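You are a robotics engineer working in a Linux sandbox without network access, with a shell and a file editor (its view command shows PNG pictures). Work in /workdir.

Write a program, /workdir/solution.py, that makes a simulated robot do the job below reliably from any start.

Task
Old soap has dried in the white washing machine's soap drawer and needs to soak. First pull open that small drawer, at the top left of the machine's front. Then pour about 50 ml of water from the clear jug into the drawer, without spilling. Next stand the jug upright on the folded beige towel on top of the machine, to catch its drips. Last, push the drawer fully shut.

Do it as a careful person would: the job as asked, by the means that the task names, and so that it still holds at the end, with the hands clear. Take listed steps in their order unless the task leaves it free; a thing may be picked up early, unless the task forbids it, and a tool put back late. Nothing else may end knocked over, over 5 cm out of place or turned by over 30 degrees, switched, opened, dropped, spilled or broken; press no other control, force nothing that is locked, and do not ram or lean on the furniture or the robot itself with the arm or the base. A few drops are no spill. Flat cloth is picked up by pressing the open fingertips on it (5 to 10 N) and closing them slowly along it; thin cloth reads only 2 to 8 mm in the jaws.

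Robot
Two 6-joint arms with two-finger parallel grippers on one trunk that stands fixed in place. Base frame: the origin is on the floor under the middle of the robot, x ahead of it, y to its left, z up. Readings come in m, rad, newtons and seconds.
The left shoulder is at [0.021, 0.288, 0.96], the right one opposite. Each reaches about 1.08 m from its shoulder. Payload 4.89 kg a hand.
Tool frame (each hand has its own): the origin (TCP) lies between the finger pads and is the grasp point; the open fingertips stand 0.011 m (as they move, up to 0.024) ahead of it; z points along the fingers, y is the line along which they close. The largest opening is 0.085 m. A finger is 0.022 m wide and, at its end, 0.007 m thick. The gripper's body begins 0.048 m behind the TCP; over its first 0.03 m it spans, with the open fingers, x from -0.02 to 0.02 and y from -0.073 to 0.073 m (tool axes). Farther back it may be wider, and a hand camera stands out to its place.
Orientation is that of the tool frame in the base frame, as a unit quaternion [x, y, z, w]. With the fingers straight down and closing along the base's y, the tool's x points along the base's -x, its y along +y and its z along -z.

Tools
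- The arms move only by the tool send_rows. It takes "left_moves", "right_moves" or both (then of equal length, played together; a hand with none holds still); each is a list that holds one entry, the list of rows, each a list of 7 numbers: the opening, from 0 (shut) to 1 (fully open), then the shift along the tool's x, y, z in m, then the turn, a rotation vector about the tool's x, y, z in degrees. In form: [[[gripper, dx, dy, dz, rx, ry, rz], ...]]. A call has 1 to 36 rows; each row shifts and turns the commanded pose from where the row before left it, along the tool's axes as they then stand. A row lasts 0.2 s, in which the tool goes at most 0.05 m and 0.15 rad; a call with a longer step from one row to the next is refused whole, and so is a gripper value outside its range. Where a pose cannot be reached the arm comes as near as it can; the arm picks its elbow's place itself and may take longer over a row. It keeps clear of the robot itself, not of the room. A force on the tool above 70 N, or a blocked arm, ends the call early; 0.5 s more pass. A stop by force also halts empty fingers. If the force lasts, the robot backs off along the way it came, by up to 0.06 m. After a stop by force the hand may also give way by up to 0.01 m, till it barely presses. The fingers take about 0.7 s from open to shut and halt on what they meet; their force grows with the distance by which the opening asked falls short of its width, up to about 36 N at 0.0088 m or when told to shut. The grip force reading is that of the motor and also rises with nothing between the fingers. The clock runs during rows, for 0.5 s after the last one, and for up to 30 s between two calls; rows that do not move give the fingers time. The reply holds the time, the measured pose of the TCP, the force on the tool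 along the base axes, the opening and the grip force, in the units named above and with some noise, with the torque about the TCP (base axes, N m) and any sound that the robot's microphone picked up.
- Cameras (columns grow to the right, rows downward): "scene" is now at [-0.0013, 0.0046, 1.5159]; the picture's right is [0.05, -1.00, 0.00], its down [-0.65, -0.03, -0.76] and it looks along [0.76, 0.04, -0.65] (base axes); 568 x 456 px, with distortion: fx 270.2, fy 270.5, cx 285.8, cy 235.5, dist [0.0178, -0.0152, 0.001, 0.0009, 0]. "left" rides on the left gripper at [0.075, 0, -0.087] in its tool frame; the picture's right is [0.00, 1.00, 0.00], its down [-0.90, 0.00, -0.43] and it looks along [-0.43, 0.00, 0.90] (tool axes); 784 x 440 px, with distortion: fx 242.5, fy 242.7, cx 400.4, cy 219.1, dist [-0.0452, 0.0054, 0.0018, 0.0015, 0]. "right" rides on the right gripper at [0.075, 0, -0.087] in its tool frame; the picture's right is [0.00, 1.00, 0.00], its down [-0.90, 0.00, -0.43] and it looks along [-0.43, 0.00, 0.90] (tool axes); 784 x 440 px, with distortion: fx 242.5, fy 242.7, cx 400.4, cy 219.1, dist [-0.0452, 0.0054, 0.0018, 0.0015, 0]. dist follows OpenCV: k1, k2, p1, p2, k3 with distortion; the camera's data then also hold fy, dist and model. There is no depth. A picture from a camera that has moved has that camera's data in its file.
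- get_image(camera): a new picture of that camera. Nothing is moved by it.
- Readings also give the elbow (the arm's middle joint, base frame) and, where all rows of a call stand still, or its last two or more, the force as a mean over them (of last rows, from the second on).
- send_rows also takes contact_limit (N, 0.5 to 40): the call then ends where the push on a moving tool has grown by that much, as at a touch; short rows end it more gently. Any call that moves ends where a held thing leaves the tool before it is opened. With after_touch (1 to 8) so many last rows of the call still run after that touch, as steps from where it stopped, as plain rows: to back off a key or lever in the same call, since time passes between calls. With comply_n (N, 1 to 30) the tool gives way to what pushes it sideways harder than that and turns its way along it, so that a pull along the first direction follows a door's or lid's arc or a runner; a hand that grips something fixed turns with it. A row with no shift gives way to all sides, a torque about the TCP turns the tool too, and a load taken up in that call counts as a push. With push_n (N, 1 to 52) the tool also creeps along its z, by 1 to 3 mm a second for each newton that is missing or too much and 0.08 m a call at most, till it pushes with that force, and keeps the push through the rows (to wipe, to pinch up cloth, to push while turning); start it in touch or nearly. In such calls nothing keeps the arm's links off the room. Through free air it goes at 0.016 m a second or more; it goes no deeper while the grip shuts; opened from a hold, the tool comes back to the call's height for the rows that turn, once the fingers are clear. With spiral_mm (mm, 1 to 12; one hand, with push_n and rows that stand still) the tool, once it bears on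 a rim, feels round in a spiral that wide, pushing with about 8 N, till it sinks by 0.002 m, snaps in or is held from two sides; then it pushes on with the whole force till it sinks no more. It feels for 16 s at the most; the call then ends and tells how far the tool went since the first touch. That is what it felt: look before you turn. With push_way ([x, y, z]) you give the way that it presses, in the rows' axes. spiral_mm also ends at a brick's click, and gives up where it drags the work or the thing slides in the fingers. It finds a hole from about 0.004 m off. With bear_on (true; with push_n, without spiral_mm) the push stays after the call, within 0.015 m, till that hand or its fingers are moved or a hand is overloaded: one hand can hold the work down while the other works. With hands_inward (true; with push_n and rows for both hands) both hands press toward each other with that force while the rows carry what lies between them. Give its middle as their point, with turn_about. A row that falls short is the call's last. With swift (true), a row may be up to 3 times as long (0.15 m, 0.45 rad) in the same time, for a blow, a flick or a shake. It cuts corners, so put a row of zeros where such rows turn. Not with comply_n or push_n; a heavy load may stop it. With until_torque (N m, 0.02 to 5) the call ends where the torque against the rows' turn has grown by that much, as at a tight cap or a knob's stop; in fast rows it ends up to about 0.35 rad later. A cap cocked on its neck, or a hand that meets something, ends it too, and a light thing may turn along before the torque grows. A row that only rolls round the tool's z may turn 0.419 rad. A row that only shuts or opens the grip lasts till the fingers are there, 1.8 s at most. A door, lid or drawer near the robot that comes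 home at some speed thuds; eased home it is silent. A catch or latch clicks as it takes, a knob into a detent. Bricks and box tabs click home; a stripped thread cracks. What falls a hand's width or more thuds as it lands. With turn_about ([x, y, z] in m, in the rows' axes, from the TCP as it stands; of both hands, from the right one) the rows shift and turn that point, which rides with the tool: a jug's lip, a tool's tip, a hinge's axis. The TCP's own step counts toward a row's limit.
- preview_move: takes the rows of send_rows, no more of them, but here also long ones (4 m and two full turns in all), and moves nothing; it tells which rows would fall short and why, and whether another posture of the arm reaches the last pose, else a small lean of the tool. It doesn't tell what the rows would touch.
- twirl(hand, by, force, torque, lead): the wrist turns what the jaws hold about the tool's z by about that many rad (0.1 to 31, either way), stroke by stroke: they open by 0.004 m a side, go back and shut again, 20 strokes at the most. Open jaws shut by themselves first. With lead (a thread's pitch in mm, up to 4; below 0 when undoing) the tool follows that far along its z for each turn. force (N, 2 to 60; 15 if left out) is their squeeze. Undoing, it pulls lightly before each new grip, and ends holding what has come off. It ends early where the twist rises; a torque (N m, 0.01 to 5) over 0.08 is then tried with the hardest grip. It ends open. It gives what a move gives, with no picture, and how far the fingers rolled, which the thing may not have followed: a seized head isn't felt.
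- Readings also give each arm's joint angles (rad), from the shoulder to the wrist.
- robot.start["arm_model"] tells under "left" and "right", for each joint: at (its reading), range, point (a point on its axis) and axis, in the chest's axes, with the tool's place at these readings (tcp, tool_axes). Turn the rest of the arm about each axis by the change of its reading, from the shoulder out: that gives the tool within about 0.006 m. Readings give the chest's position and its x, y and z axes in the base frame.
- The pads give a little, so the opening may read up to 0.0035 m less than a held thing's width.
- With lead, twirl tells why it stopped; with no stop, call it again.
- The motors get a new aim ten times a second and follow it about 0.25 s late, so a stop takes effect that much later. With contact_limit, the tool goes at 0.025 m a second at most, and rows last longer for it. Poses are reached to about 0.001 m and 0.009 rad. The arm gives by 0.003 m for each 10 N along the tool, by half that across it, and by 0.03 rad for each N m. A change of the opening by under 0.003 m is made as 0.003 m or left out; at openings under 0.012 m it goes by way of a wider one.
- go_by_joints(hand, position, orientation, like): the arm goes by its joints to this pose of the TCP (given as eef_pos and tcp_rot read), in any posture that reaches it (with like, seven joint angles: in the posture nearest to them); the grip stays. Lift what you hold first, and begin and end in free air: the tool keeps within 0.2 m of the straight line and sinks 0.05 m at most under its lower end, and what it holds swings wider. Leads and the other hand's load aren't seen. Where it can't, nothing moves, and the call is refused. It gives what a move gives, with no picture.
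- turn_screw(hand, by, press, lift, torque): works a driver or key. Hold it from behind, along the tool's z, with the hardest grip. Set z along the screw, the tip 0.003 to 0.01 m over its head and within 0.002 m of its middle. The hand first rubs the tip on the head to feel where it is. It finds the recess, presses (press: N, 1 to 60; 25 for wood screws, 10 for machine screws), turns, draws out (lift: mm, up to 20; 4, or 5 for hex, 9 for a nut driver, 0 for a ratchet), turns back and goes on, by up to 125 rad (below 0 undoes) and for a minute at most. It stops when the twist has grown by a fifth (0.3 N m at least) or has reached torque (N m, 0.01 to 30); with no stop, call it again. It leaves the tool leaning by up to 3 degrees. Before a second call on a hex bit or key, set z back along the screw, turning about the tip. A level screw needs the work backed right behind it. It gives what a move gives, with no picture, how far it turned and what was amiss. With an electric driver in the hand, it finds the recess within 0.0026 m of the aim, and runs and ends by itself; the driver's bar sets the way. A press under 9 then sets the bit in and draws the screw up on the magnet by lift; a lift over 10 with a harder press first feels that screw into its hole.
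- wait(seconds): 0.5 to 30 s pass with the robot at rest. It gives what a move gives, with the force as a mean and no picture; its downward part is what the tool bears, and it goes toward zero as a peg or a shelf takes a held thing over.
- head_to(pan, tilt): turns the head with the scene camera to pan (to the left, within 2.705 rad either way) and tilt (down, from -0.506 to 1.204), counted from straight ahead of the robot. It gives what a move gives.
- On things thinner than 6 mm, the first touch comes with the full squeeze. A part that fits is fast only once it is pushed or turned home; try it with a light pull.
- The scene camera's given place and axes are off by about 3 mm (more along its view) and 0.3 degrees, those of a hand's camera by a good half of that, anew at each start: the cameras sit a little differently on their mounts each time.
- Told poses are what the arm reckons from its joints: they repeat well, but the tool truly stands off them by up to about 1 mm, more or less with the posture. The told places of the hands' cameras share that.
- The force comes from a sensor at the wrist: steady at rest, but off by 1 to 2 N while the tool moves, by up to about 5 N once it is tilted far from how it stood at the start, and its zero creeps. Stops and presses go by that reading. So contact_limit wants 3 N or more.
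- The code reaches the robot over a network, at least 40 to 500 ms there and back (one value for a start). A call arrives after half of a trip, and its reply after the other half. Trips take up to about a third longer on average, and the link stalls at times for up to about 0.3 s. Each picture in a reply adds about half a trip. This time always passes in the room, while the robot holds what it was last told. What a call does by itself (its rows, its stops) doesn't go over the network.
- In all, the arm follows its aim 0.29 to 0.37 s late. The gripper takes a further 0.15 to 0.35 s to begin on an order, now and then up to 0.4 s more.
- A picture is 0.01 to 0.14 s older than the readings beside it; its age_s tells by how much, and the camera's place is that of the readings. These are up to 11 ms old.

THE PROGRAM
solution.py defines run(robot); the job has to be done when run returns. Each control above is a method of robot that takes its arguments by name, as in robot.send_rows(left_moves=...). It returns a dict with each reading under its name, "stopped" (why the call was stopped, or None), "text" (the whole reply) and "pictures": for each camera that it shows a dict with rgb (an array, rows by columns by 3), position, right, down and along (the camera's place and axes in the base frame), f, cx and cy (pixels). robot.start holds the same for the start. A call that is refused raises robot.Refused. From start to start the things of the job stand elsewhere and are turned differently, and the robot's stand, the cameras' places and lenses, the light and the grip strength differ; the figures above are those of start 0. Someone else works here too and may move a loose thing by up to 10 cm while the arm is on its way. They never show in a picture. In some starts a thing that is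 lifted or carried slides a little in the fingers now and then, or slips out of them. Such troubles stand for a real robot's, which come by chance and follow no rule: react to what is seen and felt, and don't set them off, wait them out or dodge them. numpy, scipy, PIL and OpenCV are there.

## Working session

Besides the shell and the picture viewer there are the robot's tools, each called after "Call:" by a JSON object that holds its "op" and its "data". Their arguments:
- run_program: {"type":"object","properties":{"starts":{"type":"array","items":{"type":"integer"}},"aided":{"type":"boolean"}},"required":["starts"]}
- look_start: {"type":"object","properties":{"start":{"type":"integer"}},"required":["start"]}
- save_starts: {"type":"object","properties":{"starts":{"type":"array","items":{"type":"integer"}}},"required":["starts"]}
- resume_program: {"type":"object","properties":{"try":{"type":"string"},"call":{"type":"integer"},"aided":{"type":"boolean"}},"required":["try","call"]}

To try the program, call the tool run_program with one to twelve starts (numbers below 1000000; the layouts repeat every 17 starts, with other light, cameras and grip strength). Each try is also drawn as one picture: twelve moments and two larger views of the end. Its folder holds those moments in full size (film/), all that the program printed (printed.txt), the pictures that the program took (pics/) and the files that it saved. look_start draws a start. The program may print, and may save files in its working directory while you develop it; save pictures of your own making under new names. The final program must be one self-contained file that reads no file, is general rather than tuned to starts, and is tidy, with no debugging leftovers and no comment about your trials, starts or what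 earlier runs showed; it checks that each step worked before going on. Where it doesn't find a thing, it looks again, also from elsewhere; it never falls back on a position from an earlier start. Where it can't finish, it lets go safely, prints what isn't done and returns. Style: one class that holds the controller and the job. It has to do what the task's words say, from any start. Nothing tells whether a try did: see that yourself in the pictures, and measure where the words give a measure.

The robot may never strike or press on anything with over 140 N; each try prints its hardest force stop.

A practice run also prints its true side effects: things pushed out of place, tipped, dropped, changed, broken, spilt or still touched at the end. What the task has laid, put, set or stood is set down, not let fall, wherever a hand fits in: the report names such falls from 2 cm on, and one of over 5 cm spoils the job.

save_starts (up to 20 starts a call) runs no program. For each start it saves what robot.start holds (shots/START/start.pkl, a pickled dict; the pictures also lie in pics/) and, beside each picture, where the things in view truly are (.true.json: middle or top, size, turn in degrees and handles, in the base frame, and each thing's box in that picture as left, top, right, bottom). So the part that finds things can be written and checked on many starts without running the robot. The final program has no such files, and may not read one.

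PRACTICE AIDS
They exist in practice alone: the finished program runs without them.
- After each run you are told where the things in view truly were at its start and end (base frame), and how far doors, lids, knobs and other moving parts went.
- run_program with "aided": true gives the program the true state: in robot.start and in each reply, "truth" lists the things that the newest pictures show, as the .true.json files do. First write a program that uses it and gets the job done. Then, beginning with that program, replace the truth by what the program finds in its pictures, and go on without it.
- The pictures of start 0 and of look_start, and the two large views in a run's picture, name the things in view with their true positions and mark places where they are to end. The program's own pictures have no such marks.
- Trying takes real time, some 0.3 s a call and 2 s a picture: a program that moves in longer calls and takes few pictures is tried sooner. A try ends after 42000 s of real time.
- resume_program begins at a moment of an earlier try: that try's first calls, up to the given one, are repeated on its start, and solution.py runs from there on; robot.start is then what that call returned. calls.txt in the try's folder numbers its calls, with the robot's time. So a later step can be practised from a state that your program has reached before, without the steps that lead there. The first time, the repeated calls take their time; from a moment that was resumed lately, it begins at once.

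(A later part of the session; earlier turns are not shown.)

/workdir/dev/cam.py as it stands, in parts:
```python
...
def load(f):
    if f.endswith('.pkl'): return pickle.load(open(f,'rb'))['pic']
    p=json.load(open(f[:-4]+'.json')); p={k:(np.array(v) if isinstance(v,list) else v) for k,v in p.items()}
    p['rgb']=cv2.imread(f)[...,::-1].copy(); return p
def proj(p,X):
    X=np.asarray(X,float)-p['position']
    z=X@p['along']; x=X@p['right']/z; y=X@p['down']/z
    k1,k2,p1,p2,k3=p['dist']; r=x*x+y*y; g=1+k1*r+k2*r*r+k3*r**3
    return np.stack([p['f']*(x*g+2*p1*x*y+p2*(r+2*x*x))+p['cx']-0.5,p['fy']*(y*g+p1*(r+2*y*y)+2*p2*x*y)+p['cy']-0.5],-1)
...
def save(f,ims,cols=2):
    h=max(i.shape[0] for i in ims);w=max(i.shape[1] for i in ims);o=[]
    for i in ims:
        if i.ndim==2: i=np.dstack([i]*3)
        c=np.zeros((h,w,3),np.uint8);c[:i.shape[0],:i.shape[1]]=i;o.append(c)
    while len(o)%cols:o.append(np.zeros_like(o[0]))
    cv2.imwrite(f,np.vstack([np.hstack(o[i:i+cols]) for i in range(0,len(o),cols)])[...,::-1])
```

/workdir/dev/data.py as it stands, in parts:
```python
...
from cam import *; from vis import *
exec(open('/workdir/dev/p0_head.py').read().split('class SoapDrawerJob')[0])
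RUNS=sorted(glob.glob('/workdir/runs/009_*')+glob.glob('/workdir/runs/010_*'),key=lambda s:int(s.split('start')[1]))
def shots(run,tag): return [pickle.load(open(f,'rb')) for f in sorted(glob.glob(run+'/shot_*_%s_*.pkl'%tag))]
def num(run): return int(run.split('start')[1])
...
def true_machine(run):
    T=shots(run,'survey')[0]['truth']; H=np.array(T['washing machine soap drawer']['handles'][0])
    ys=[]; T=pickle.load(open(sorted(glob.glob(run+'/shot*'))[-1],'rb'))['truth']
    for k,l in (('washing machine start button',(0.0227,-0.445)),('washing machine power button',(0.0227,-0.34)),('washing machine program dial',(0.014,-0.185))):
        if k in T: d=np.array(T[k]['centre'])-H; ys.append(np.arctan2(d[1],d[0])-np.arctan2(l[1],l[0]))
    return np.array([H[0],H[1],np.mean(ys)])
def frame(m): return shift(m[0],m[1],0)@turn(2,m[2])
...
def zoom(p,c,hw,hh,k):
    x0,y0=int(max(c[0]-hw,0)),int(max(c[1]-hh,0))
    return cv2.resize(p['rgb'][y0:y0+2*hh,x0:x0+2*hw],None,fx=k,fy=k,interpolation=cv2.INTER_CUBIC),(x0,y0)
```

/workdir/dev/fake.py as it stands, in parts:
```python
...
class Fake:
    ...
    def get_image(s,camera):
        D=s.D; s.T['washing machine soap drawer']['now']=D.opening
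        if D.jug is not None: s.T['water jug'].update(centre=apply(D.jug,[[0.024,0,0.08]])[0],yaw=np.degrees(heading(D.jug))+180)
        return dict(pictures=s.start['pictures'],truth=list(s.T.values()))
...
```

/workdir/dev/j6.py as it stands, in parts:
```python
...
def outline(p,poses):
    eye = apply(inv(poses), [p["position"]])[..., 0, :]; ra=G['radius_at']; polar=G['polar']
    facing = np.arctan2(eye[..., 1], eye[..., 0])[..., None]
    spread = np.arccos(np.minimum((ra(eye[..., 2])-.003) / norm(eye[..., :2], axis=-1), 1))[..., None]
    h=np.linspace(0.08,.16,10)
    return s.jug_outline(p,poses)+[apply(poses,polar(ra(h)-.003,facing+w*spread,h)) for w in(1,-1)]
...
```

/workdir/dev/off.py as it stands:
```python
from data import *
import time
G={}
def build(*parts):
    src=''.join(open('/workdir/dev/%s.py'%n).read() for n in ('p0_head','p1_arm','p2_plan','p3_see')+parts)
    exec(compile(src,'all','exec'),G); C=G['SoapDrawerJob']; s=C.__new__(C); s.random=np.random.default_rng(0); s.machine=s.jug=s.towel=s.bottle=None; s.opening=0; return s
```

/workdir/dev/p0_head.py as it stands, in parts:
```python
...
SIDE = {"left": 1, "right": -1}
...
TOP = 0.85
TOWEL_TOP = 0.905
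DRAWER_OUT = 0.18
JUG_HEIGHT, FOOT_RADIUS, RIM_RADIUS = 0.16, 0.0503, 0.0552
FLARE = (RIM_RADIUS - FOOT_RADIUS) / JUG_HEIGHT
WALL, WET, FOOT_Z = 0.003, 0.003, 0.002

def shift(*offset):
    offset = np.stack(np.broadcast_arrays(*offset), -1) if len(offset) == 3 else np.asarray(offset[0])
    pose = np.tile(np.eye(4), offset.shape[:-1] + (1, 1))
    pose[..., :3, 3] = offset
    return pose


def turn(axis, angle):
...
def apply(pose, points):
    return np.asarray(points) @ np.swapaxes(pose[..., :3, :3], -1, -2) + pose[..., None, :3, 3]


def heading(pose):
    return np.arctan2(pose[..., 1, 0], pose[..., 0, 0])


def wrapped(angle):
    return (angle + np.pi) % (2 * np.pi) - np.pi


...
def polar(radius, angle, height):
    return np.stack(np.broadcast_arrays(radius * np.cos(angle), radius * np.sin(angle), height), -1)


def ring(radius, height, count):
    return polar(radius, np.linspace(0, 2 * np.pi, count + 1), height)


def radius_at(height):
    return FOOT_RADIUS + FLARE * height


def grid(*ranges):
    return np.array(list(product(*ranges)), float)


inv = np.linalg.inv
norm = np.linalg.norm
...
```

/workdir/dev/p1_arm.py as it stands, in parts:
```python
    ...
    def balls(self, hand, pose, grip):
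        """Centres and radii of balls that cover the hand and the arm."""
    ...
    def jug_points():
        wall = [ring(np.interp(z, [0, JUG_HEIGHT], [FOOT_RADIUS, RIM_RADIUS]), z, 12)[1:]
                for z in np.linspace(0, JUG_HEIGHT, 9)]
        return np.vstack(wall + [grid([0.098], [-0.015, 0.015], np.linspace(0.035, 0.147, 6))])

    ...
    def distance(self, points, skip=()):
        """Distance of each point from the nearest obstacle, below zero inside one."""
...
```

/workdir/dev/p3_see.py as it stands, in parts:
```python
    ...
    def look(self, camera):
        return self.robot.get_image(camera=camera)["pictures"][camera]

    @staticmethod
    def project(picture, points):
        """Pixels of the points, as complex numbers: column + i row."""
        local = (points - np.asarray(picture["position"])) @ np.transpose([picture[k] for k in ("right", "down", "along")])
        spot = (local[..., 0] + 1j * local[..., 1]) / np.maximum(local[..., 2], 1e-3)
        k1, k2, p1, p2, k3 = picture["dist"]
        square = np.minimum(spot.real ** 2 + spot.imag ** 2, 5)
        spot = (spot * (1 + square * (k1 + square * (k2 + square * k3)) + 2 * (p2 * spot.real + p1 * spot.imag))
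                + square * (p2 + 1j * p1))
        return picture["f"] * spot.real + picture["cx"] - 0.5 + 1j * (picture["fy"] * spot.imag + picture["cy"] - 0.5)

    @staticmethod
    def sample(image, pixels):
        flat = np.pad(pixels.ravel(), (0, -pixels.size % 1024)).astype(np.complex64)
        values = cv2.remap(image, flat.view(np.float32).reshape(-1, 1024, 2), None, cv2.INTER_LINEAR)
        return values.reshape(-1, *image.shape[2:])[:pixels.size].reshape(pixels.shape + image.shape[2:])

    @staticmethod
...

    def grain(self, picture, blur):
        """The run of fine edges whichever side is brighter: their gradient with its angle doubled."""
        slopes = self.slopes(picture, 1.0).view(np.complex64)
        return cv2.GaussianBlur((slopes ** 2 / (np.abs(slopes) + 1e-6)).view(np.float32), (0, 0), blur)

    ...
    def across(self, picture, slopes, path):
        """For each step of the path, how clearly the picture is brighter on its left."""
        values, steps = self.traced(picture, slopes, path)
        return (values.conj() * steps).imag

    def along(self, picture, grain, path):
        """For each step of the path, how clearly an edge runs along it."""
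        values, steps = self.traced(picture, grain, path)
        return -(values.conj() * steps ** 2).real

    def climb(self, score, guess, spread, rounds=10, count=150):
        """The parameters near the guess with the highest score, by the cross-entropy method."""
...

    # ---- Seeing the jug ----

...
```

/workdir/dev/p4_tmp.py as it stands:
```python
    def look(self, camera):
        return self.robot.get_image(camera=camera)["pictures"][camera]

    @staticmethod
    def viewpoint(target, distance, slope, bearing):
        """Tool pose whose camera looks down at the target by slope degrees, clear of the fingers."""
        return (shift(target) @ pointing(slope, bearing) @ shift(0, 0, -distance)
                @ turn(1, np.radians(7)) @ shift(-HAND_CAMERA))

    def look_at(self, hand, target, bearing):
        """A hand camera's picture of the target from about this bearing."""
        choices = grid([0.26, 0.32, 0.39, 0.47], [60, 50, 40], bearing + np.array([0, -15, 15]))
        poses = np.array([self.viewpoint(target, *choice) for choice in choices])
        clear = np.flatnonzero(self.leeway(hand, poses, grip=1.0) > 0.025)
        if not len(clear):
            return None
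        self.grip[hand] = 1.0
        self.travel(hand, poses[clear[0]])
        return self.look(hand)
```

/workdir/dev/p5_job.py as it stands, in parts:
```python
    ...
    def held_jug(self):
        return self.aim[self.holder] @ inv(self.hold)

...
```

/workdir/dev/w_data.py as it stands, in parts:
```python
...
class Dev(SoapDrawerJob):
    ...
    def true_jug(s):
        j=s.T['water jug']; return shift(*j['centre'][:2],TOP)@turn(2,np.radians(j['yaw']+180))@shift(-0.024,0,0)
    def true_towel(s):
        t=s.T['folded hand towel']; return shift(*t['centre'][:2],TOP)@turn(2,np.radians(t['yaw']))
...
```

```bash
cd /workdir/dev; python3 - <<'E'
s=open('p0_head.py').read()
s=s.replace('''def grid(*ranges):''','''def outline(corners, step):
    legs = [np.linspace(a, b, max(1, round(norm(np.subtract(a, b)) / step)), endpoint=False)
            for a, b in zip(corners, corners[1:])]
    return np.vstack(legs + [corners[-1]])


def planar(places):
    return shift(places[..., 0], places[..., 1], 0) @ turn(2, places[..., 2])


def grid(*ranges):''').replace('WALL, WET, FOOT_Z = 0.003, 0.003, 0.002','WALL, FLOOR = 0.003, 0.004').replace('TOWEL_TOP = 0.905\n','TOWEL_TOP, TOWEL_PRESSED = 0.905, 0.894\n')
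open('p0_head.py','w').write(s)
s=open('p3_see.py').read()
s=s[:s.index('    # ---- Seeing the jug')]
a=s.index('    @staticmethod\n    def slopes'); b=s.index('    def grain')
s=s[:a]+'''    @staticmethod
    def fingers(picture):
        """Where a hand camera's own dark fingers hide the view."""
        dark = (cv2.GaussianBlur(picture["rgb"].max(2), (0, 0), 1.5) < 45).astype(np.uint8)
        dark[:int(picture["cy"]) + 12] = 0
        return (cv2.dilate(dark, np.ones((7, 7), np.uint8)) > 0) & (picture["camera"] in SIDE)

    def slopes(self, picture, blur, mix=(0.6, 0.3, 0.1)):
        """The gradient of a mix of the colours, scaled so that faint and strong edges count alike."""
        light = np.log(picture["rgb"].astype(np.float32) + 12) @ np.float32(mix)
        light = cv2.GaussianBlur(light, (0, 0), blur) - 0.8 * cv2.GaussianBlur(light, (0, 0), 4 * blur)
        slopes = np.dstack([cv2.Sobel(light, cv2.CV_32F, 1, 0), cv2.Sobel(light, cv2.CV_32F, 0, 1)]) * blur / 8
        slopes /= np.sqrt(cv2.GaussianBlur((slopes ** 2).sum(2), (0, 0), 3 * blur) + 0.004 ** 2)[..., None]
        slopes[self.fingers(picture)] = 0
        return slopes

'''+s[b:]
s=s.replace('''return self.robot.get_image(camera=camera)["pictures"][camera]''','''return dict(self.robot.get_image(camera=camera)["pictures"][camera], camera=camera)''')
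s=s.replace('''    @staticmethod
    def project(''',open('p4_tmp.py').read().split('[camera]\n\n')[1]+'''
    @staticmethod
    def project(''')
s+='''    def silhouette(self, picture, points):
        pixels = self.project(picture, points)
        corners = np.clip(np.stack([pixels.real, pixels.imag], -1), -3000, 3000)
        mask = np.zeros(picture["rgb"].shape[:2], np.uint8)
        return cv2.fillConvexPoly(mask, cv2.convexHull((corners * 8).astype(np.int32)), 1, shift=3)

    def tints(self, picture):
        """How much redder and bluer than the machine's top each pixel is, and whether the robot hides it."""
        hidden = self.fingers(picture)
        if picture["camera"] == "scene":
            for hand in SIDE:
                centres, radii = self.balls(hand, self.aim[hand], self.grip[hand])
                disc = ring(1.15, 0, 12) @ [picture[k] for k in ("right", "down", "along")]
                for centre, radius in zip(centres, radii):
                    hidden |= self.silhouette(picture, centre + radius * disc) > 0
        if self.holder:
            hidden |= self.silhouette(picture, apply(self.held_jug(), self.jug_points())) > 0
        rgb = cv2.GaussianBlur(picture["rgb"].astype(np.float32), (0, 0), 1)
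        tints = np.log((rgb[..., ::2] + 8) / (rgb[..., 1:2] + 8))
        glare = rgb.max(2) > 249
        top = self.silhouette(picture, apply(self.machine, grid([0.03, 0.56], [-0.48, 0.1], [TOP - 0.1, TOP]))) > 0
        tints -= np.median(tints[top & ~hidden & ~glare], 0)
        tints[glare & (tints[..., 1] > -0.06)] = 0
        return tints[..., 0], tints[..., 1], hidden

    def cover(self, pictures, evidence, shape, poses):
        """For each pose, the evidence that the shape's silhouette covers, in square metres at its distance."""
        return np.array([sum(np.vdot(signs, self.silhouette(picture, points))
                             * (np.dot(points.mean(0) - picture["position"], picture["along"]) / picture["f"]) ** 2
                             for picture, signs in zip(pictures, evidence)) for points in apply(poses, shape)])

    def spot(self, picture, signs, shape):
        """The place on the machine's top where the inside of the shape shows the most evidence, or None."""
        poses = self.machine @ shift(grid(np.arange(0.06, 0.54, 0.01), np.arange(-0.52, 0.1, 0.01), [TOP]))
        inside = np.vstack([shape.mean(0) + (shape - shape.mean(0)) * part for part in (0.3, 0.7)])
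        scores = self.sample(signs, self.project(picture, apply(poses, inside))).mean(1)
        return poses[scores.argmax()] if scores.max() > 0.15 else None

    # ---- Seeing the machine, the towel and the bottle ----

    def machine_score(self, picture, blur):
        front, left, right, back, low = 0.0265, 0.109, -0.487, 0.575, 0.03
        paths = [outline([(front, left, TOP), (front, left, low), (front, right, low), (front, right, TOP),
                          (back, right, TOP), (back, left, TOP), (front, left, TOP), (front, right, TOP)], 0.04),
                 outline([(0.021, -0.314, 0.816), (0.021, -0.462, 0.816), (0.021, -0.462, 0.786),
                          (0.021, -0.314, 0.786), (0.021, -0.314, 0.816)], 0.02)]
        slopes = self.slopes(picture, blur)
        return lambda places: np.hstack([self.across(picture, slopes, apply(planar(places), path))
                                         for path in paths]).mean(1)

    def find_machine(self):
        places = grid(np.arange(0.4, 0.95, 0.02), np.arange(-0.3, 0.45, 0.02), np.radians(np.arange(-21, 22, 3)))
        for pan, tilt in ((-0.08, 0.75), (0.2, 0.85), (-0.35, 0.85)):
            self.state = self.robot.head_to(pan=pan, tilt=tilt)
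            picture = self.look("scene")
            guess = places[np.argmax(self.machine_score(picture, 3)(places))]
            place, score = self.climb(self.machine_score(picture, 1.5), guess, [0.012, 0.012, 0.03])
            if score > 1.0:
                self.machine = planar(place)
                return
        raise RuntimeError("the washing machine is not in sight")

    def refine_machine(self, picture):
        place = [*self.machine[:2, 3], heading(self.machine)]
        for blur, spread in ((3, 0.008), (1.2, 0.002)):
            place, score = self.climb(self.machine_score(picture, blur), place, [spread, spread, 2 * spread])
        if score < 0.8:
            raise RuntimeError("the machine's front does not look as expected from close by")
        self.machine = planar(place)

    def seen_opening(self, picture):
        """How far the drawer stands out, by the bright top of its front; too little to show that counts as shut."""
        paths = [outline([(0.023, -0.105, 0.822), (0.041, -0.105, 0.822), (0.041, 0.105, 0.822),
                          (0.023, 0.105, 0.822), (0.023, 0.105, 0.735)], 0.005),
                 outline([(0.075, 0.082, 0.814), (0.047, 0.082, 0.814)], 0.005)]
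        openings, slopes = np.arange(0.03, 0.205, 0.001), self.slopes(picture, 2)
        scores = np.hstack([self.across(picture, slopes, apply(self.machine @ shift(-openings, 0, 0), path))
                            for path in paths]).mean(1)
        self.dbg = scores
        return openings[scores.argmax()] if scores.max() > 0.7 else 0.0

    def see_bottle(self, picture):
        red, blue, hidden = self.tints(picture)
        signs = np.where(hidden, 0, np.clip((np.minimum(blue, 2 * red) - 0.1) / 0.1, -0.5, 1)).astype(np.float32)
        shape = np.vstack([grid([-0.035, 0.035], [-0.075, 0.075], [0, 0.19]), grid([0], [-0.03, 0.03], [0.27])])
        guess = self.spot(picture, signs, shape)
        self.bottle = None
        if guess is not None:
            place = self.climb(lambda places: self.cover([picture], [signs], shape, guess @ planar(places)),
                               [0, 0, 0], [0.03, 0.02, 1e-4], 6, 60)[0]
            self.bottle = guess @ planar(place)

    def see_towel(self, pictures):
        """Finds the towel in the pictures, of which the first has to show the whole top. Tells whether it did."""
        evidence = []
        for picture in pictures:
            red, blue, hidden = self.tints(picture)
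            beige = np.minimum(0.5 * red - blue - 0.085, blue + 0.26) / 0.03
            evidence.append(np.where(hidden, 0, np.clip(beige, -1, 1)).astype(np.float32))
        shape = np.vstack([grid([-x, x], [-0.082, 0.082], [z]) for x, z in ((0.1, 0), (0.112, 0.02), (0.085, 0.045), (0.03, 0.054))])
        guesses = [guess for guess in (self.towel, self.spot(pictures[0], evidence[0], shape)) if guess is not None]
        if not guesses:
            return False
        poses = np.vstack([guess @ turn(2, np.radians(np.arange(0, 180, 15))) for guess in guesses])
        guess = poses[np.argmax(self.cover(pictures, evidence, shape, poses))]
        place, area = self.climb(lambda places: self.cover(pictures, evidence, shape, guess @ planar(places))
                                 - 0.02 * norm(places[:, :2], axis=1), [0, 0, 0], [0.02, 0.02, 0.2], 8, 60)
        self.dbg = area
        if area > 0.008:
            self.towel = guess @ planar(place)
        return area > 0.008

    # ---- Seeing the jug ----

    def standing(self, poses):
        """The poses made upright and put on what lies under them, the towel or the machine's top."""
        local = np.abs((inv(self.towel) @ poses)[..., :2, 3])
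        height = np.where(np.all(local < [0.11, 0.08], -1), TOWEL_PRESSED, TOP)
        return shift(poses[..., 0, 3], poses[..., 1, 3], height) @ turn(2, heading(poses))

    def glimpse_jug(self, picture):
        """Roughly where the jug stands, by the tint of its water, or None."""
        red, blue, hidden = self.tints(picture)
        signs = np.where(hidden, 0, np.clip(np.minimum(-red - 0.02, blue + 0.08) / 0.04, -1, 1)).astype(np.float32)
        return self.spot(picture, signs, np.vstack([ring(0.06, height, 8)[1:] for height in (0, 0.05, 0.1)]))

    @staticmethod
    def jug_outline(picture, poses):
        """Paths of the rim's two edges, the wall's outer and inner outlines and the near side of the foot."""
        eye = apply(inv(poses), [picture["position"]])[..., 0, :]
        facing = np.arctan2(eye[..., 1], eye[..., 0])[..., None]
        spread = np.arccos(np.minimum(radius_at(eye[..., 2]) / norm(eye[..., :2], axis=-1), 1))[..., None]
        paths = [polar(FOOT_RADIUS, facing + spread * np.linspace(-1, 1, 15), 0.002)]
        for inset, heights in ((0, np.linspace(0.01, JUG_HEIGHT, 19)), (WALL, np.linspace(0.08, JUG_HEIGHT, 10))):
            paths += [polar(radius_at(heights) - inset, facing + way * spread, heights) for way in (1, -1)]
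            paths.append(ring(RIM_RADIUS - inset, JUG_HEIGHT, 44))
        return [apply(poses, path) for path in paths]

    @staticmethod
    def handle_outline(picture, poses):
        bends = np.array([[0.057, 0, 0.039], [0.0895, 0, 0.05], [0.093, 0, 0.134], [0.057, 0, 0.143]])
        paths = []
        for start, end, count in zip(bends, bends[1:], (6, 13, 6)):
            core = apply(poses, start + (end - start) * np.linspace(0.1, 0.9, count)[:, None])
            aside = np.cross(core - picture["position"], core[..., -1:, :] - core[..., :1, :])
            paths += [core + radius * aside / norm(aside, axis=-1, keepdims=True) for radius in (0.0051, -0.0051)]
        return paths

    @staticmethod
    def water_line(poses, level):
        """Path along which water that stands this high on the jug's axis meets the wall."""
        angles, up = np.linspace(0, 2 * np.pi, 61), poses[..., 2, :3, None]
        rise = (up[..., 0, :] * np.cos(angles) + up[..., 1, :] * np.sin(angles)) / up[..., 2, :]
        heights = (np.asarray(level)[..., None] - (FOOT_RADIUS - WALL) * rise) / (1 + FLARE * rise)
        return apply(poses, polar(radius_at(heights) - WALL, angles, heights))

    def match(self, picture, grain, paths):
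        return np.concatenate([self.along(picture, grain, path) for path in paths], -1).mean(-1)

    def fit_jug(self, picture, guess, reach):
        """The upright jug within reach of the guess that fits the picture best, and how well."""
        steps = np.arange(-reach, reach + 1e-3, 0.004)
        poses = self.standing(shift(grid(steps, steps, [0])) @ guess)
        scores = self.match(picture, self.grain(picture, 2.5), self.jug_outline(picture, poses))
        grains, fits = [self.grain(picture, blur) for blur in (1.5, 0.5)], []
        for pose in poses[np.argsort(-scores)[:4]]:
            offset = np.zeros(3)
            for grain, spread in zip(grains, (0.003, 0.0007)):
                offset, score = self.climb(
                    lambda offsets: self.match(picture, grain, self.jug_outline(picture, shift(offsets) @ pose)),
                    offset, [spread] * 3, 7, 100)
            fits.append((shift(offset) @ pose, score))
        return max(fits, key=lambda fit: fit[1])

    def fit_handle(self, pictures, poses):
        """The bearing of the handle, from pictures and the jug's place in each."""
        turns = np.radians(np.arange(0, 360, 2))
        return turns[np.argmax(sum(
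            self.match(picture, self.grain(picture, 1), self.handle_outline(picture, shift(pose[:3, 3]) @ turn(2, turns)))
            for picture, pose in zip(pictures, poses)))]
'''
open('p3_see.py','w').write(s)
E
cat >> off.py <<'E'
def use(s,d):
    s.state=d['state']; s.aim=d['aim']; s.grip=d['grip']; s.hold=d['hold']; s.holder=d['holder']
    return dict(d['pic'],camera='scene' if d['pic']['rgb'].shape[1]<600 else 'right')
E
cat > t1.py <<'E'
from off import *
s=build(); np.set_printoptions(precision=1)
def err(A,B,m=2*np.pi): D=inv(B)@A; return np.array([1e3*(A-B)[0,3],1e3*(A-B)[1,3],np.degrees((heading(D)+m/2)%m-m/2)])
for r in RUNS[int(sys.argv[1])::2]:
    t0=time.time(); M=frame(true_machine(r)); d=shots(r,'survey')[0]; p=use(s,d); s.look=lambda c:p; s.towel=None
    class R: head_to=lambda **k:d['state']
    s.robot=R; s.find_machine(); o='%d M %s'%(num(r),err(s.machine,M))
    s.refine_machine(use(s,shots(r,'drawer')[0])); o+=' %s open'%err(s.machine,M)
    for e in shots(r,'drawer'): op=s.seen_opening(use(s,e)); o+=' %.0f(%.2f)'%(1e3*(op-e['truth']['washing machine soap drawer']['now']),s.dbg.max())
    use(s,d); s.see_bottle(p); b=pickle.load(open(sorted(glob.glob(r+'/shot*'))[-1],'rb'))['truth']['laundry detergent']
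    o+=' bot %s'%(1e3*(s.bottle[:2,3]-b['centre'][:2]))
    s.see_towel([p]); o+='\n%d   towel %s %.3f'%(num(r),err(s.towel,true_towel(d['truth']),np.pi),s.dbg)
    for e in shots(r,'towel'): s.see_towel([use(s,e)]); o+=' %s %.3f'%(err(s.towel,true_towel(d['truth']),np.pi),s.dbg)
    if num(r)!=27: s.see_towel([use(s,shots(r,'held')[-1])]); o+=' %s %.3f'%(err(s.towel,true_towel(d['truth']),np.pi),s.dbg)
    use(s,d); g=s.glimpse_jug(p); J=true_jug(d['truth']); o+='\n%d  jug %s'%(num(r),err(g,J)[:2])
    P=[use(s,e) for e in shots(r,'jug')[:2]]; F=[s.fit_jug(q,g,0.12) for q in P]
    for f in F: o+=' %s %.2f'%(1e3*(f[0]-J)[:3,3],f[1])
    o+=' h %.0f'%np.degrees(wrapped(s.fit_handle(P,[f[0] for f in F])-heading(J)))
    for e in shots(r,'near')[:2]+shots(r,'stand'): f=s.fit_jug(use(s,e),shift(0.004,0.003,0)@true_jug(e['truth']),0.016); o+=' %s %.2f'%(1e3*(f[0]-true_jug(e['truth']))[:3,3],f[1])
    o+=' false %.2f %.2f'%tuple(s.fit_jug(use(s,e),shift(0.03,-0.03,0)@J,0.012)[1] for e in shots(r,'near')[:2])
    print(o,'%.1f'%(time.time()-t0),flush=True)
E
export OMP_NUM_THREADS=1; (python3 t1.py 0 & python3 t1.py 1; wait) | sort -k2,2 -k1,1
```

```text
numpy/_core/fromnumeric.py:3860: RuntimeWarning: Mean of empty slice.
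  return _methods._mean(a, axis=axis, dtype=dtype,
numpy/_core/_methods.py:136: RuntimeWarning: invalid value encountered in divide
  ret = um.true_divide(
Traceback (most recent call last):
  File "/workdir/dev/t1.py", line 11, in <module>
    o+=' bot %s'%(1e3*(s.bottle[:2,3]-b['centre'][:2]))
                       ~~~~~~~~^^^^^^
TypeError: 'NoneType' object is not subscriptable
Traceback (most recent call last):
  File "/workdir/dev/t1.py", line 13, in <module>
    for e in shots(r,'towel'): s.see_towel([use(s,e)]); o+=' %s %.3f'%(err(s.towel,true_towel(d['truth']),np.pi),s.dbg)
                               ~~~~~~~~~~~^^^^^^^^^^^^
  File "all", line 565, in see_towel
  File "all", line 485, in tints
AttributeError: 'SoapDrawerJob' object has no attribute 'held_jug'
```

```bash
cd /workdir/dev; python3 - <<'E'
s=open('p3_see.py').read()
a=s.index('            for hand in SIDE:\n                centres'); b=s.index('        if self.holder:')
s=s[:a]+'''            ball = np.vstack([np.roll(ring(1.1, 0, 8), axis, 1) for axis in range(3)])
            for hand in SIDE:
                for centre, radius in zip(*self.balls(hand, self.aim[hand], self.grip[hand])):
                    if np.dot(centre - picture["position"], picture["along"]) > 0.1:
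                        hidden |= self.silhouette(picture, centre + radius * ball) > 0
'''+s[b:]
open('p3_see.py','w').write(s)
E
sed -i "s/^s=build()/s=build('p5_job')/" t1.py
export OMP_NUM_THREADS=1; (python3 t1.py 0 & python3 t1.py 1; wait) | sort -k2,2 -k1,1
```

```text
18   towel [-11.6   0.4  -7.7] 0.017 [-1.2 -8.9 -0.6] 0.009 [-2.  -0.8 -2.3] 0.023
19   towel [-6.4 -0.5 -2.2] 0.021 [-6.4 -0.5 -2.2] 0.007 [-1.  -1.6 -0.1] 0.010
20   towel [-12.5  -4.7  -8. ] 0.024 [-10.2 -15.1  -1.1] 0.014 [-3.   0.6 -3.9] 0.023
21   towel [-11.7  -5.3  -1.3] 0.021 [-7.9 -9.6 -0.1] 0.017 [-7.9 -9.6 -0.1] 0.008
22   towel [-4.8 -3.3 -4.1] 0.024 [-4.8 -3.3 -4.1] 0.001 [-0.5 -7.  -0.3] 0.009
24   towel [-0.1  3.8  0.7] 0.026 [-0.1  5.9 -0.3] 0.009 [-0.2  4.8  0.7] 0.012
26   towel [14.1 -9.5  4.6] 0.024 [14.1 -9.5  4.6] 0.006 [14.1 -9.5  4.6] 0.006
28   towel [-5.  -0.5 -1.8] 0.024 [-1.2 -1.9 -2.3] 0.017 [ 5.6 -3.3  1.4] 0.013
30   towel [7.3 5.4 0.8] 0.026 [8.1 5.7 2.6] 0.017 [3.5 4.1 2.3] 0.010
32   towel [-6.8  3.2 -4.4] 0.024 [-6.8  3.2 -4.4] 0.005 [ 2.3 -1.6 -0.9] 0.023
18  jug [ 4.3 -0.3] [-0.6 -2.2  3.5] 0.82 [-2.  -0.3  2.7] 0.85 h 1 [ 0.6 -1.5  3.5] 0.81 [ 0.8 -1.1  3.7] 0.94 [-1.1 -0.9  3.7] 0.71 [-1.7 -1.   3.1] 0.83 false 0.81 0.92 2.3
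19  jug [20.6 -2.4] [ 3.4 -1.6  1.9] 0.83 [-1.4 -2.6  3.1] 0.86 h 1 [-2.2 -2.3  2.7] 0.79 [-2.2 -2.2  3.3] 0.83 [-1.2 -2.6  3.4] 0.61 [-0.8 -2.8  3.1] 0.71 false 0.79 0.66 2.2
20  jug [60.3  6.6] [-0.9  0.7  2.8] 0.86 [-1.2  1.1  2.3] 0.93 h -1 [0.  1.4 2.5] 0.84 [-0.3  1.4  2.7] 0.81 [0.3 0.3 2.9] 0.60 [ 0.4 -0.3  2.6] 0.81 false 0.72 0.24 2.1
21  jug [28.5  1. ] [-1.7 -2.   1.7] 0.77 [-1.9 -0.8  1.2] 0.85 h -1 [-1.2 -1.6  1.3] 0.78 [-1.3 -1.4  1.7] 0.69 [-2.3  0.5  2.2] 0.63 [-2.5 -0.2  1.6] 0.78 false 0.19 0.27 2.1
22  jug [23.9  5.8] [ 0.3 -2.8  0.2] 0.85 [ 0.7 -2.1 -2.4] 0.83 h -1 [ 1.1 -1.4 -1.1] 0.76 [ 1.4 -0.8 -2.2] 0.69 [ 2.9 -3.5 -5.6] 0.50 [-0.2 -0.9 -2.6] 0.68 false 0.76 0.24 2.1
24  jug [17.4  4.3] [ 2.2 -1.8  0. ] 0.86 [ 0.8 -2.2  0.5] 0.90 h 0 [ 1.2  0.9 -0.9] 0.87 [ 1.4  1.3 -0.5] 0.76 [ 0.1 -1.1 -1.3] 0.62 [ 0.1 -0.8 -0.4] 0.87 false 0.18 0.30 2.2
26  jug [17.3  4.3] [-3.  -4.2  2.7] 0.80 [-5.  -0.9  2.1] 0.75 h 0 [-3.7 -3.4  3.2] 0.81 [-3.2 -2.9  3.5] 0.70 [-5.3  0.3  2.8] 0.75 [-4.4 -1.   2.3] 0.74 false 0.65 0.39 2.2
28  jug [19.4  3.5] [-1.3 -5.5 -0.6] 0.84 [-4.5 -2.6  0.2] 0.79 h 0 [-3.4 -5.   1.3] 0.75 [-2.3 -4.1 -0.6] 0.66 [-4.2 -0.8  0.4] 0.64 [-4.2 -2.2  0.1] 0.63 false 0.56 0.41 2.2
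30  jug [-10.7   8.7] [-1.8 -3.7  1. ] 0.86 [-3.2 -2.   0.8] 0.87 h -1 [-2.1 -2.9  1.4] 0.84 [-2.5 -2.6  1.8] 0.77 [-3.2 -1.   1.9] 0.59 [-2.5 -1.1  1.5] 0.70 false 0.43 0.33 2.2
32  jug [0.9 4.6] [-0.4 -1.6  0.7] 0.86 [0.1 1.3 0.8] 0.86 h 0 [0.5 1.3 0.8] 0.74 [0.7 0.8 0.9] 0.82 [ 0.7  0.5 -1.1] 0.61 [-0.7  1.4  0.8] 0.83 false 0.53 0.40 2.3
18 M [ 2.1  1.7 -0. ] [-2.3 -2.8  0.1] open 0(0.39) -4(1.42) -3(1.27) 0(0.34) bot [169.3  36.2]
19 M [-2.2 -3.1  0.6] [ 0.3 -4.3  0. ] open 0(0.33) -2(1.55) -1(1.20) 0(0.30) bot [168.3 -12.6]
20 M [-10.1  -5.8   0.2] [ 1.7 -0.5 -0.1] open 0(0.32) -2(1.50) -1(1.32) 0(0.32) bot [-9.2 -5.5]
21 M [-2.3 -1.1  0.2] [ 0.3 -1.   0.2] open 0(0.35) -2(1.52) -2(1.36) 0(0.38) bot [ 1.4 -1.6]
22 M [ 0.  -0.2  0.2] [-0.8 -3.6  0.3] open 0(0.36) -3(1.55) -4(1.40) 0(0.35) bot [6. 1.]
24 M [-4.5 -1.6  0. ] [ 1.2 -1.  -0. ] open 0(0.36) -3(1.68) -3(1.33) 0(0.35) bot [159.7  17.3]
26 M [ 7.6 -2.3 -0.2] [-4.9 -1.   0.2] open 0(0.38) -5(1.54) -3(1.28) 0(0.37) bot [201.4  10. ]
28 M [-10.8  -1.6   0.6] [-6.5 -4.8  0.3] open 0(0.37) -4(1.56) -5(1.38) 0(0.39) bot [169.9   5.4]
30 M [-5.5  0.9  0.6] [-1.2 -3.3  0.2] open 0(0.37) -2(1.52) -3(1.35) 0(0.30) bot [-1.2  7.3]
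32 M [-5.9  2.2  0.3] [-0.4  1.6  0.2] open 0(0.40) -2(1.70) -2(1.53) 0(0.37) bot [159.   20.1]Traceback (most recent call last):
  File "/workdir/dev/t1.py", line 12, in <module>
    s.see_towel([p]); o+='\n%d   towel %s %.3f'%(num(r),err(s.towel,true_towel(d['truth']),np.pi),s.dbg)
                                                        ~~~^^^^^^^^^^^^^^^^^^^^^^^^^^^^^^^^^^^^^^
  File "/workdir/dev/t1.py", line 3, in err
    def err(A,B,m=2*np.pi): D=inv(B)@A; return np.array([1e3*(A-B)[0,3],1e3*(A-B)[1,3],np.degrees((heading(D)+m/2)%m-m/2)])
                              ~~~~~~^~
ValueError: matmul: Input operand 1 does not have enough dimensions (has 0, gufunc core with signature (n?,k),(k,m?)->(n?,m?) requires 1)
```

```bash
cd /workdir/dev; cat > t2.py <<'E'
from off import *
s=build('p5_job'); ims=[]
for n in eval(sys.argv[1]):
    r=RUNS[n-18]; s.machine=M=frame(true_machine(r))
    for d in (shots(r,'survey')[0],shots(r,'towel')[0],shots(r,'held')[-2],shots(r,'held')[-1]):
        p=use(s,d); red,blue,hid=s.tints(p); e=np.clip(np.minimum(0.5*red-blue-0.085,blue+0.26)/.03,-1,1); c=np.clip(np.minimum(-red - 0.02, blue + 0.08) / 0.04, -1, 1)
        im=np.dstack([(e+1)*127,hid*110,(c+1)*127]).astype(np.uint8); q=dict(p,rgb=im)
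        ims.append(zoom(q,proj(p,apply(M,[[0.2,-0.18,0.92]]))[0],98,55,2)[0] if p['camera']=='scene' else im[::2,::2])
save('/tmp/a.png',ims,4)
E
python3 t2.py 18,23,26,29,21
```

```text
(no output)
```

View /tmp/a.png

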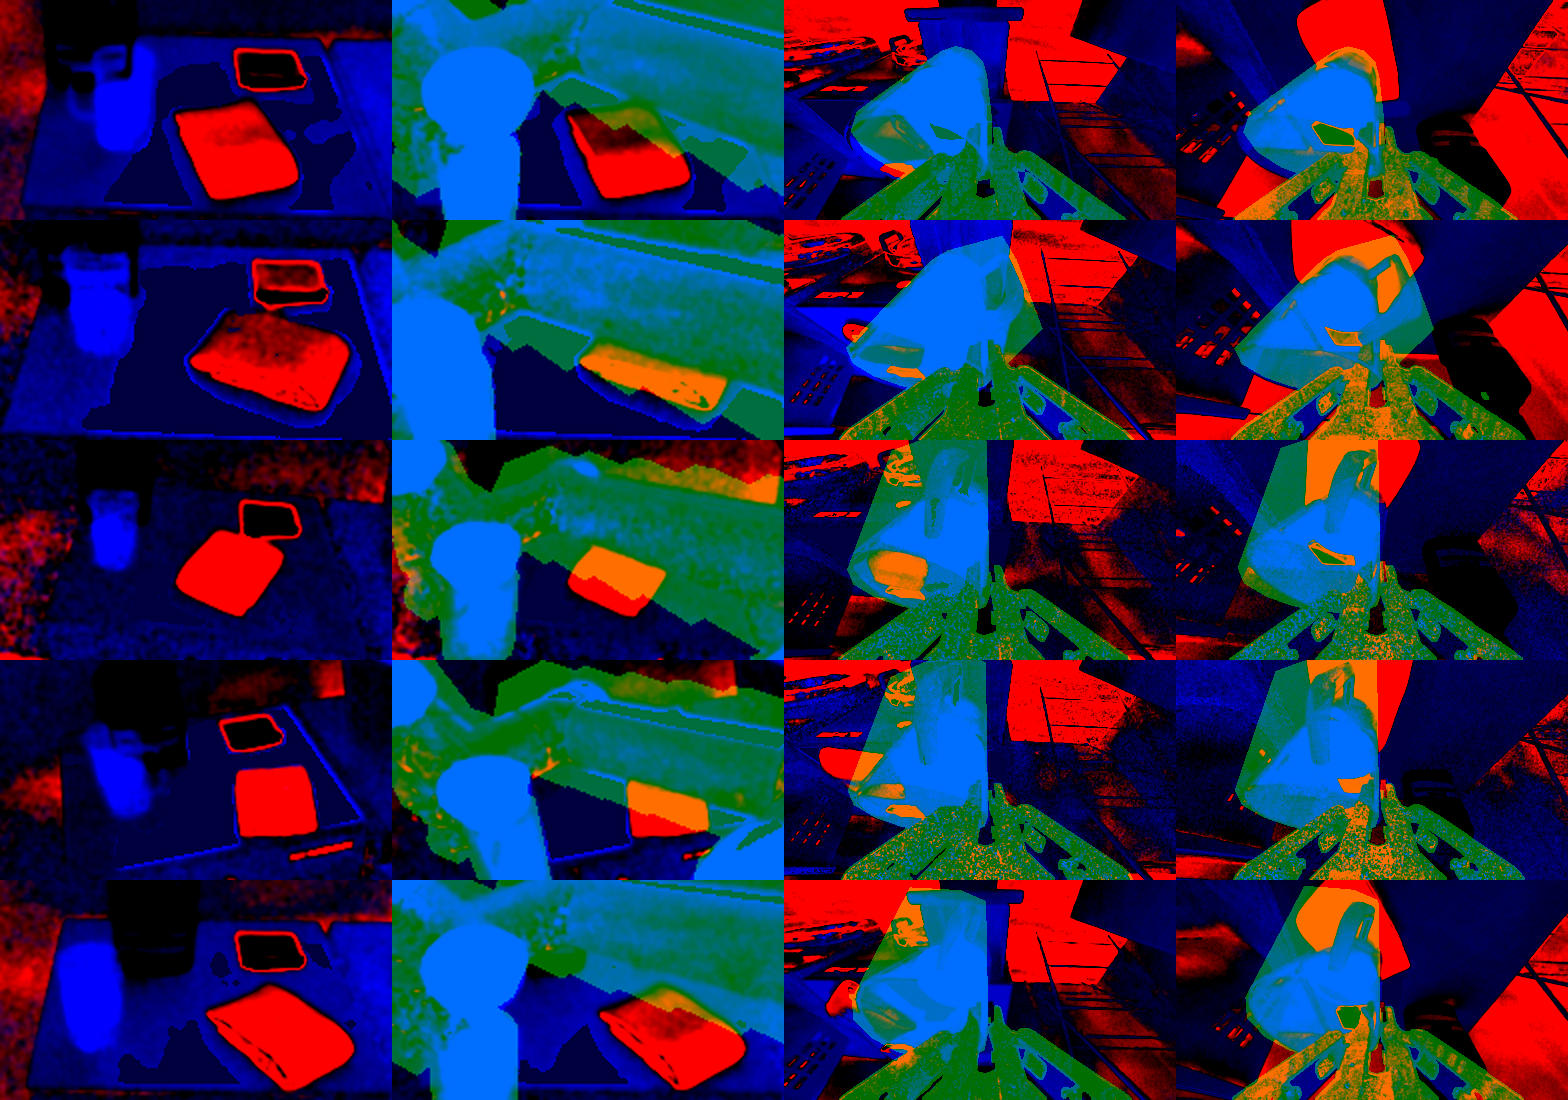

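```bash
cd /workdir/dev; python3 - <<'E'
s=open('p3_see.py').read()
s=s.replace("ring(1.1, 0, 8)","ring(0.9, 0, 8)")
a=s.index('    def cover('); b=s.index('    def spot(')
s=s[:a]+'''    def cover(self, picture, signs, shape, poses):
        """For each pose, the evidence that the shape's silhouette covers, in square metres."""
        pixel = np.dot(poses[:, :3, 3].mean(0) - picture["position"], picture["along"]) / picture["f"]
        return pixel ** 2 * np.array([np.vdot(signs, self.silhouette(picture, points)) for points in apply(poses, shape)])

'''+s[b:]
s=s.replace("for part in (0.3, 0.7)","for part in (0.3, 0.6, 0.9)")
s=s.replace("self.cover([picture], [signs], shape","self.cover(picture, signs, shape")
s=s.replace("tints[glare & (tints[..., 1] > -0.06)] = 0","tints[glare & (tints[..., 1] > -0.05) | (rgb.max(2) < 35)] = 0")
a=s.index('    def see_towel('); b=s.index('    # ---- Seeing the jug')
s=s[:a]+'''    def see_towel(self, picture):
        """Finds the towel by its colour; a hand camera only corrects its known place. Tells whether it showed."""
        red, blue, hidden = self.tints(picture)
        signs = np.clip(np.minimum(0.5 * red - blue - 0.065, blue + 0.26) / 0.03, hidden - 1.0, 1).astype(np.float32)
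        shape = np.vstack([grid([-x, x], [-0.082, 0.082], [z])
                           for x, z in ((0.1, 0), (0.112, 0.02), (0.085, 0.045), (0.03, 0.054))])
        guesses = [self.towel, self.spot(picture, signs, shape) if picture["camera"] == "scene" else None]
        poses = np.array([guess @ turn(2, angle) for guess in guesses if guess is not None
                          for angle in np.radians(np.arange(0, 180, 15))])
        if not len(poses):
            return False
        guess = poses[np.argmax(self.cover(picture, signs, shape, poses) + 0.001 * (np.arange(len(poses)) == 0))]
        place, area = self.climb(lambda places: self.cover(picture, signs, shape, guess @ planar(places))
                                 - 0.02 * norm(places * [1, 1, 0.1], axis=1), [0, 0, 0], [0.025, 0.025, 0.2], 8, 60)
        self.dbg = area
        if area > 0.003:
            self.towel = guess @ planar(place)
        return area > 0.003

'''+s[b:]
open('p3_see.py','w').write(s)
s=open('t1.py').read().replace('see_towel([p])','see_towel(p)').replace('see_towel([use(s,e)])','see_towel(use(s,e))').replace("s.see_towel([use(s,shots(r,'held')[-1])])","s.see_towel(use(s,shots(r,'held')[-1]))")
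open('t1.py','w').write(s)
E
cat > t3.py <<'E'
from off import *
s=build('p5_job'); np.set_printoptions(precision=0)
def err(A,B,m=np.pi): D=inv(B)@A; return np.array([1e3*(A-B)[0,3],1e3*(A-B)[1,3],np.degrees((heading(D)+m/2)%m-m/2)])
for r in RUNS[int(sys.argv[1])::2]:
    s.machine=M=frame(true_machine(r)); d=shots(r,'survey')[0]; p=use(s,d); T=true_towel(d['truth']); s.towel=None
    s.see_bottle(p); b=pickle.load(open(sorted(glob.glob(r+'/shot*'))[-1],'rb'))['truth']['laundry detergent']
    s.see_towel(p); o='%d bot %s towel %s %.3f moved:'%(num(r),1e3*(s.bottle[:2,3]-b['centre'][:2]),err(s.towel,T),s.dbg)
    if num(r)==27: continue
    for v in((0,0),(.07,0),(-.07,0),(0,.08),(0,-.08)):
        s.towel=shift(*v,0)@T; s.see_towel(use(s,shots(r,'towel')[0])); a=norm(err(s.towel,T)[:2])
        s.towel=shift(*v,0)@T; s.see_towel(use(s,shots(r,'held')[-1])); o+=' %2.0f/%2.0f'%(a,norm(err(s.towel,T)[:2]))
    print(o)
E
export OMP_NUM_THREADS=1; (python3 t3.py 0 & python3 t3.py 1; wait) | sort; python3 t1.py 1 | grep -v towel | cut -c1-250 | tail -n 10
```

```text
18 bot [14.  3.] towel [-14.   7.  -1.] 0.022 moved:  9/ 6  9/ 5  7/ 7 10/11 33/41
19 bot [-4.  1.] towel [-8.  0. -1.] 0.024 moved: 33/ 2 60/ 3 32/ 3 37/ 3 32/18
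20 bot [-14.  -6.] towel [-14.  -4.  -9.] 0.026 moved: 17/ 6 17/ 5 16/ 6 17/ 5 17/39
21 bot [-6. -1.] towel [-13.   1.   1.] 0.023 moved: 12/ 9 13/10 13/10 12/10 12/39
22 bot [-1.  2.] towel [-8. -1. -3.] 0.026 moved: 14/ 7 534/ 7 32/10 539/50 538/37
23 bot [46.  8.] towel [ 7. -5. -1.] 0.021 moved: 13/16 32/30 14/17 17/21 14/14
24 bot [-4.  1.] towel [-5.  3.  1.] 0.028 moved:  5/ 4 26/ 6 27/29 27/29 25/ 5
25 bot [ 1. -6.] towel [-9. -6. -1.] 0.024 moved: 10/16 20/16 20/18 20/17 20/27
26 bot [87. -2.] towel [ 9. -8.  4.] 0.025 moved:  3/12  2/13  3/69  3/43  2/15
28 bot [25. -3.] towel [-9.  1. -2.] 0.026 moved:  3/ 1  3/50  3/19  3/37  3/ 7
29 bot [ 2. -4.] towel [-15.   6.   2.] 0.020 moved: 10/ 3 41/13 41/64 40/14 40/11
30 bot [-8.  7.] towel [3. 5. 1.] 0.028 moved:  5/ 4  5/26  5/ 5  5/ 4  5/ 5
31 bot [-0. -0.] towel [-9. -0. -3.] 0.025 moved: 11/ 4 11/17 13/36 12/11 42/19
32 bot [7. 6.] towel [-7.  3. -4.] 0.026 moved: 12/ 2 13/ 2 13/ 5 13/ 6 13/13
23 M [ 6.9 -1.8  0.1] [-2.  -2.   0.5] open 0(0.37) -3(1.61) -4(1.44) 0(0.37) bot [49.3  8.6]
23  jug [31.3  8.2] [-1.5 -3.1  1.3] 0.83 [-2.3 -1.4  0.7] 0.76 h 1 [ 0.2 -2.  -0.4] 0.71 [-0.4 -1.8  0.3] 0.67 [-0.9  0.1 -0.9] 0.68 [-1.   0.  -1.1] 0.73 false 0.71 0.14 2.2
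25 M [-0.3 -6.7  0.1] [-0.1 -3.2  0.1] open 0(0.43) -3(1.69) -3(1.54) 0(0.37) bot [-2.3 -4.8]
25  jug [83.6  9.4] [ 1.4 -3.5 -0.2] 0.88 [-1.7 -2.4  0.2] 0.87 h 1 [ 2.5 -1.   0.4] 0.76 [ 2.  -0.6  0.5] 0.82 [ 0.1 -2.1  0.7] 0.66 [ 0.8 -2.4  0.7] 0.87 false 0.13 0.20 2.3
27 M [-1.2 -3.4  0.1] [ 2.2 -1.6  0.1] open 0(0.33) -1(1.63) -2(1.46) bot [ 4.3 -0.6]
27  jug [ 3.3 -1.8] [ 0.5 -1.3 -1. ] 0.76 [ 0.3 -2.7  1.2] 0.77 h -1 [ 0.  -1.6 -0.2] 0.74 [-0.7 -1.3 -0.1] 0.70 false 0.73 0.37 1.8
29 M [-4.9 -3.9  0.2] [-1.1 -1.1  0.3] open 0(0.33) -2(1.62) -4(1.34) 0(0.39) bot [ 1.8 -3.4]
29  jug [45.9 11.5] [ 3.2  3.3 -5.1] 0.78 [ 5.5  0.1 -5. ] 0.71 h 0 [ 1.4  0.3 -1.2] 0.69 [ 2.1 -0.  -1.7] 0.70 [-0.8 -0.4 -2.7] 0.67 [-1.4 -0.2 -2.1] 0.81 false 0.54 0.41 2.1
31 M [-6.4 -3.3  0.4] [-1.3 -0.1 -0. ] open 0(0.34) -2(1.64) -2(1.40) -4(0.38) bot [0.5 0.6]
31  jug [32.9  4.6] [-1.4 -2.1  1.7] 0.83 [-2.3  0.8  2. ] 0.87 h 1 [-1.6  0.3  1.6] 0.83 [-1.7  0.1  2. ] 0.73 [-1.8 -0.1  1.8] 0.77 [-1.7 -0.4  1.9] 0.79 false 0.47 0.43 2.3
```

```bash
cd /workdir/dev; python3 - <<'E'
s=open('p3_see.py').read()
s=s.replace('''            hidden |= self.silhouette(picture, apply(self.held_jug(), self.jug_points())) > 0
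''','''            for part in (self.jug_points()[:-12], grid([0.05, 0.1], [-0.008, 0.008], [0.04, 0.145])):
                hidden |= self.silhouette(picture, apply(self.held_jug(), part)) > 0
''')
s=s.replace("np.clip((np.minimum(blue, 2 * red) - 0.1) / 0.1, -0.5, 1)","np.clip(np.minimum(blue - 0.06, red) / 0.04, -0.5, 1)")
s=s.replace("for height in (0, 0.05, 0.1)]","for height in (0, 0.04, 0.08, 0.16)]")
a=s.index('    def see_towel('); b=s.index('    # ---- Seeing the jug')
s=s[:a]+'''    def see_towel(self, pictures):
        """Finds the towel by its colour, near its last place if it has one. Tells whether it showed."""
        shape = np.vstack([grid([-x, x], [-0.082, 0.082], [z])
                           for x, z in ((0.1, 0), (0.112, 0.02), (0.085, 0.045), (0.03, 0.054))])
        evidence = [np.clip(np.minimum(0.5 * red - blue - 0.065, blue + 0.26) / 0.03, hidden - 1.0, 1).astype(np.float32)
                    for red, blue, hidden in map(self.tints, pictures)]
        guess = self.spot(pictures[0], evidence[0], shape) if self.towel is None else self.towel
        if guess is None:
            return False

        def score(places):
            return (sum(self.cover(picture, signs, shape, guess @ planar(places))
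                        for picture, signs in zip(pictures, evidence)) - 0.02 * norm(places * [1, 1, 0.02], axis=1))

        places = grid(*[np.linspace(-0.08, 0.08, 5)] * 2, np.radians(np.arange(-80, 81, 20)))
        place, area = self.climb(score, places[np.argmax(score(places))], [0.02, 0.02, 0.15], 7, 60)
        self.dbg = area
        if area > 0.004:
            self.towel = guess @ planar(place)
        return area > 0.004

'''+s[b:]
open('p3_see.py','w').write(s)
s=open('t3.py').read().replace('see_towel(p)','see_towel([p])').replace("s.see_towel(use(s,shots(r,'towel')[0]))","s.see_towel([use(s,shots(r,'towel')[0]),use(s,shots(r,'held')[-2])])").replace("s.see_towel(use(s,shots(r,'held')[-1]))","s.see_towel([use(s,shots(r,'held')[-1])])").replace("    if num(r)==27","    o+=' jug %s'%err(s.glimpse_jug(p),true_jug(d['truth']))[:2]\n    if num(r)==27")
open('t3.py','w').write(s)
E
export OMP_NUM_THREADS=1; time (python3 t3.py 0 & python3 t3.py 1; wait) | sort
```

```text
18 bot [5. 1.] towel [-14.   6.  -2.] 0.022 moved: jug [7. 2.]  2/ 6  3/ 5  1/ 7  1/ 6  2/ 7
19 bot [-6.  2.] towel [-9.  1. -3.] 0.024 moved: jug [0. 4.]  3/ 4  3/ 4  5/ 4  4/ 4  4/ 4
20 bot [-20.  -5.] towel [-15.  -4.  -8.] 0.026 moved: jug [ 9. -3.]  6/ 6 23/ 6 26/ 7  7/ 6  8/ 6
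21 bot [-11.  -1.] towel [-15.   4.  -2.] 0.023 moved: jug [8. 3.]  7/ 8  7/ 7 23/ 8  7/ 8  8/ 8
22 bot [-10.  -1.] towel [-5. -1. -3.] 0.026 moved: jug [15. -2.] 20/ 5 19/ 5 37/ 6 20/ 4 19/ 5
23 bot [88.  6.] towel [ 8. -6. -1.] 0.021 moved: jug [-7.  8.] 13/15 14/16 13/19 13/18 38/16
24 bot [-8. -0.] towel [-5.  3.  1.] 0.028 moved: jug [ 7. -6.]  8/ 4 30/35 31/35 32/ 4  8/ 4
25 bot [-3. -4.] towel [-9. -7. -1.] 0.024 moved: jug [12. -1.]  9/15  9/15  9/18  9/16  9/28
26 bot [96. -4.] towel [12. -9.  3.] 0.025 moved: jug [12.  5.]  4/ 3  6/ 4  4/69  5/30  7/ 5
28 bot [21. -6.] towel [-9.  1. -1.] 0.026 moved: jug [-25.  -9.]  4/14  4/13  4/19  4/18  4/17
29 bot [-7. -7.] towel [-14.   3.  -0.] 0.020 moved: jug [-3.  6.] 14/ 3 15/14 15/65 17/10 14/12
30 bot [-12.   8.] towel [3. 6. 1.] 0.028 moved: jug [1. 1.]  4/ 3  4/ 4  3/ 5  4/ 4  4/ 5
31 bot [-5. -0.] towel [-8.  0. -2.] 0.026 moved: jug [14.  4.] 10/ 3  9/21 37/63 10/10 10/10
32 bot [-2.  4.] towel [-8.  3. -4.] 0.026 moved: jug [-9.  2.] 10/ 2 11/ 2 33/17 13/ 2 10/ 2
real	0m14.332s
user	0m24.715s
sys	0m0.691s
```

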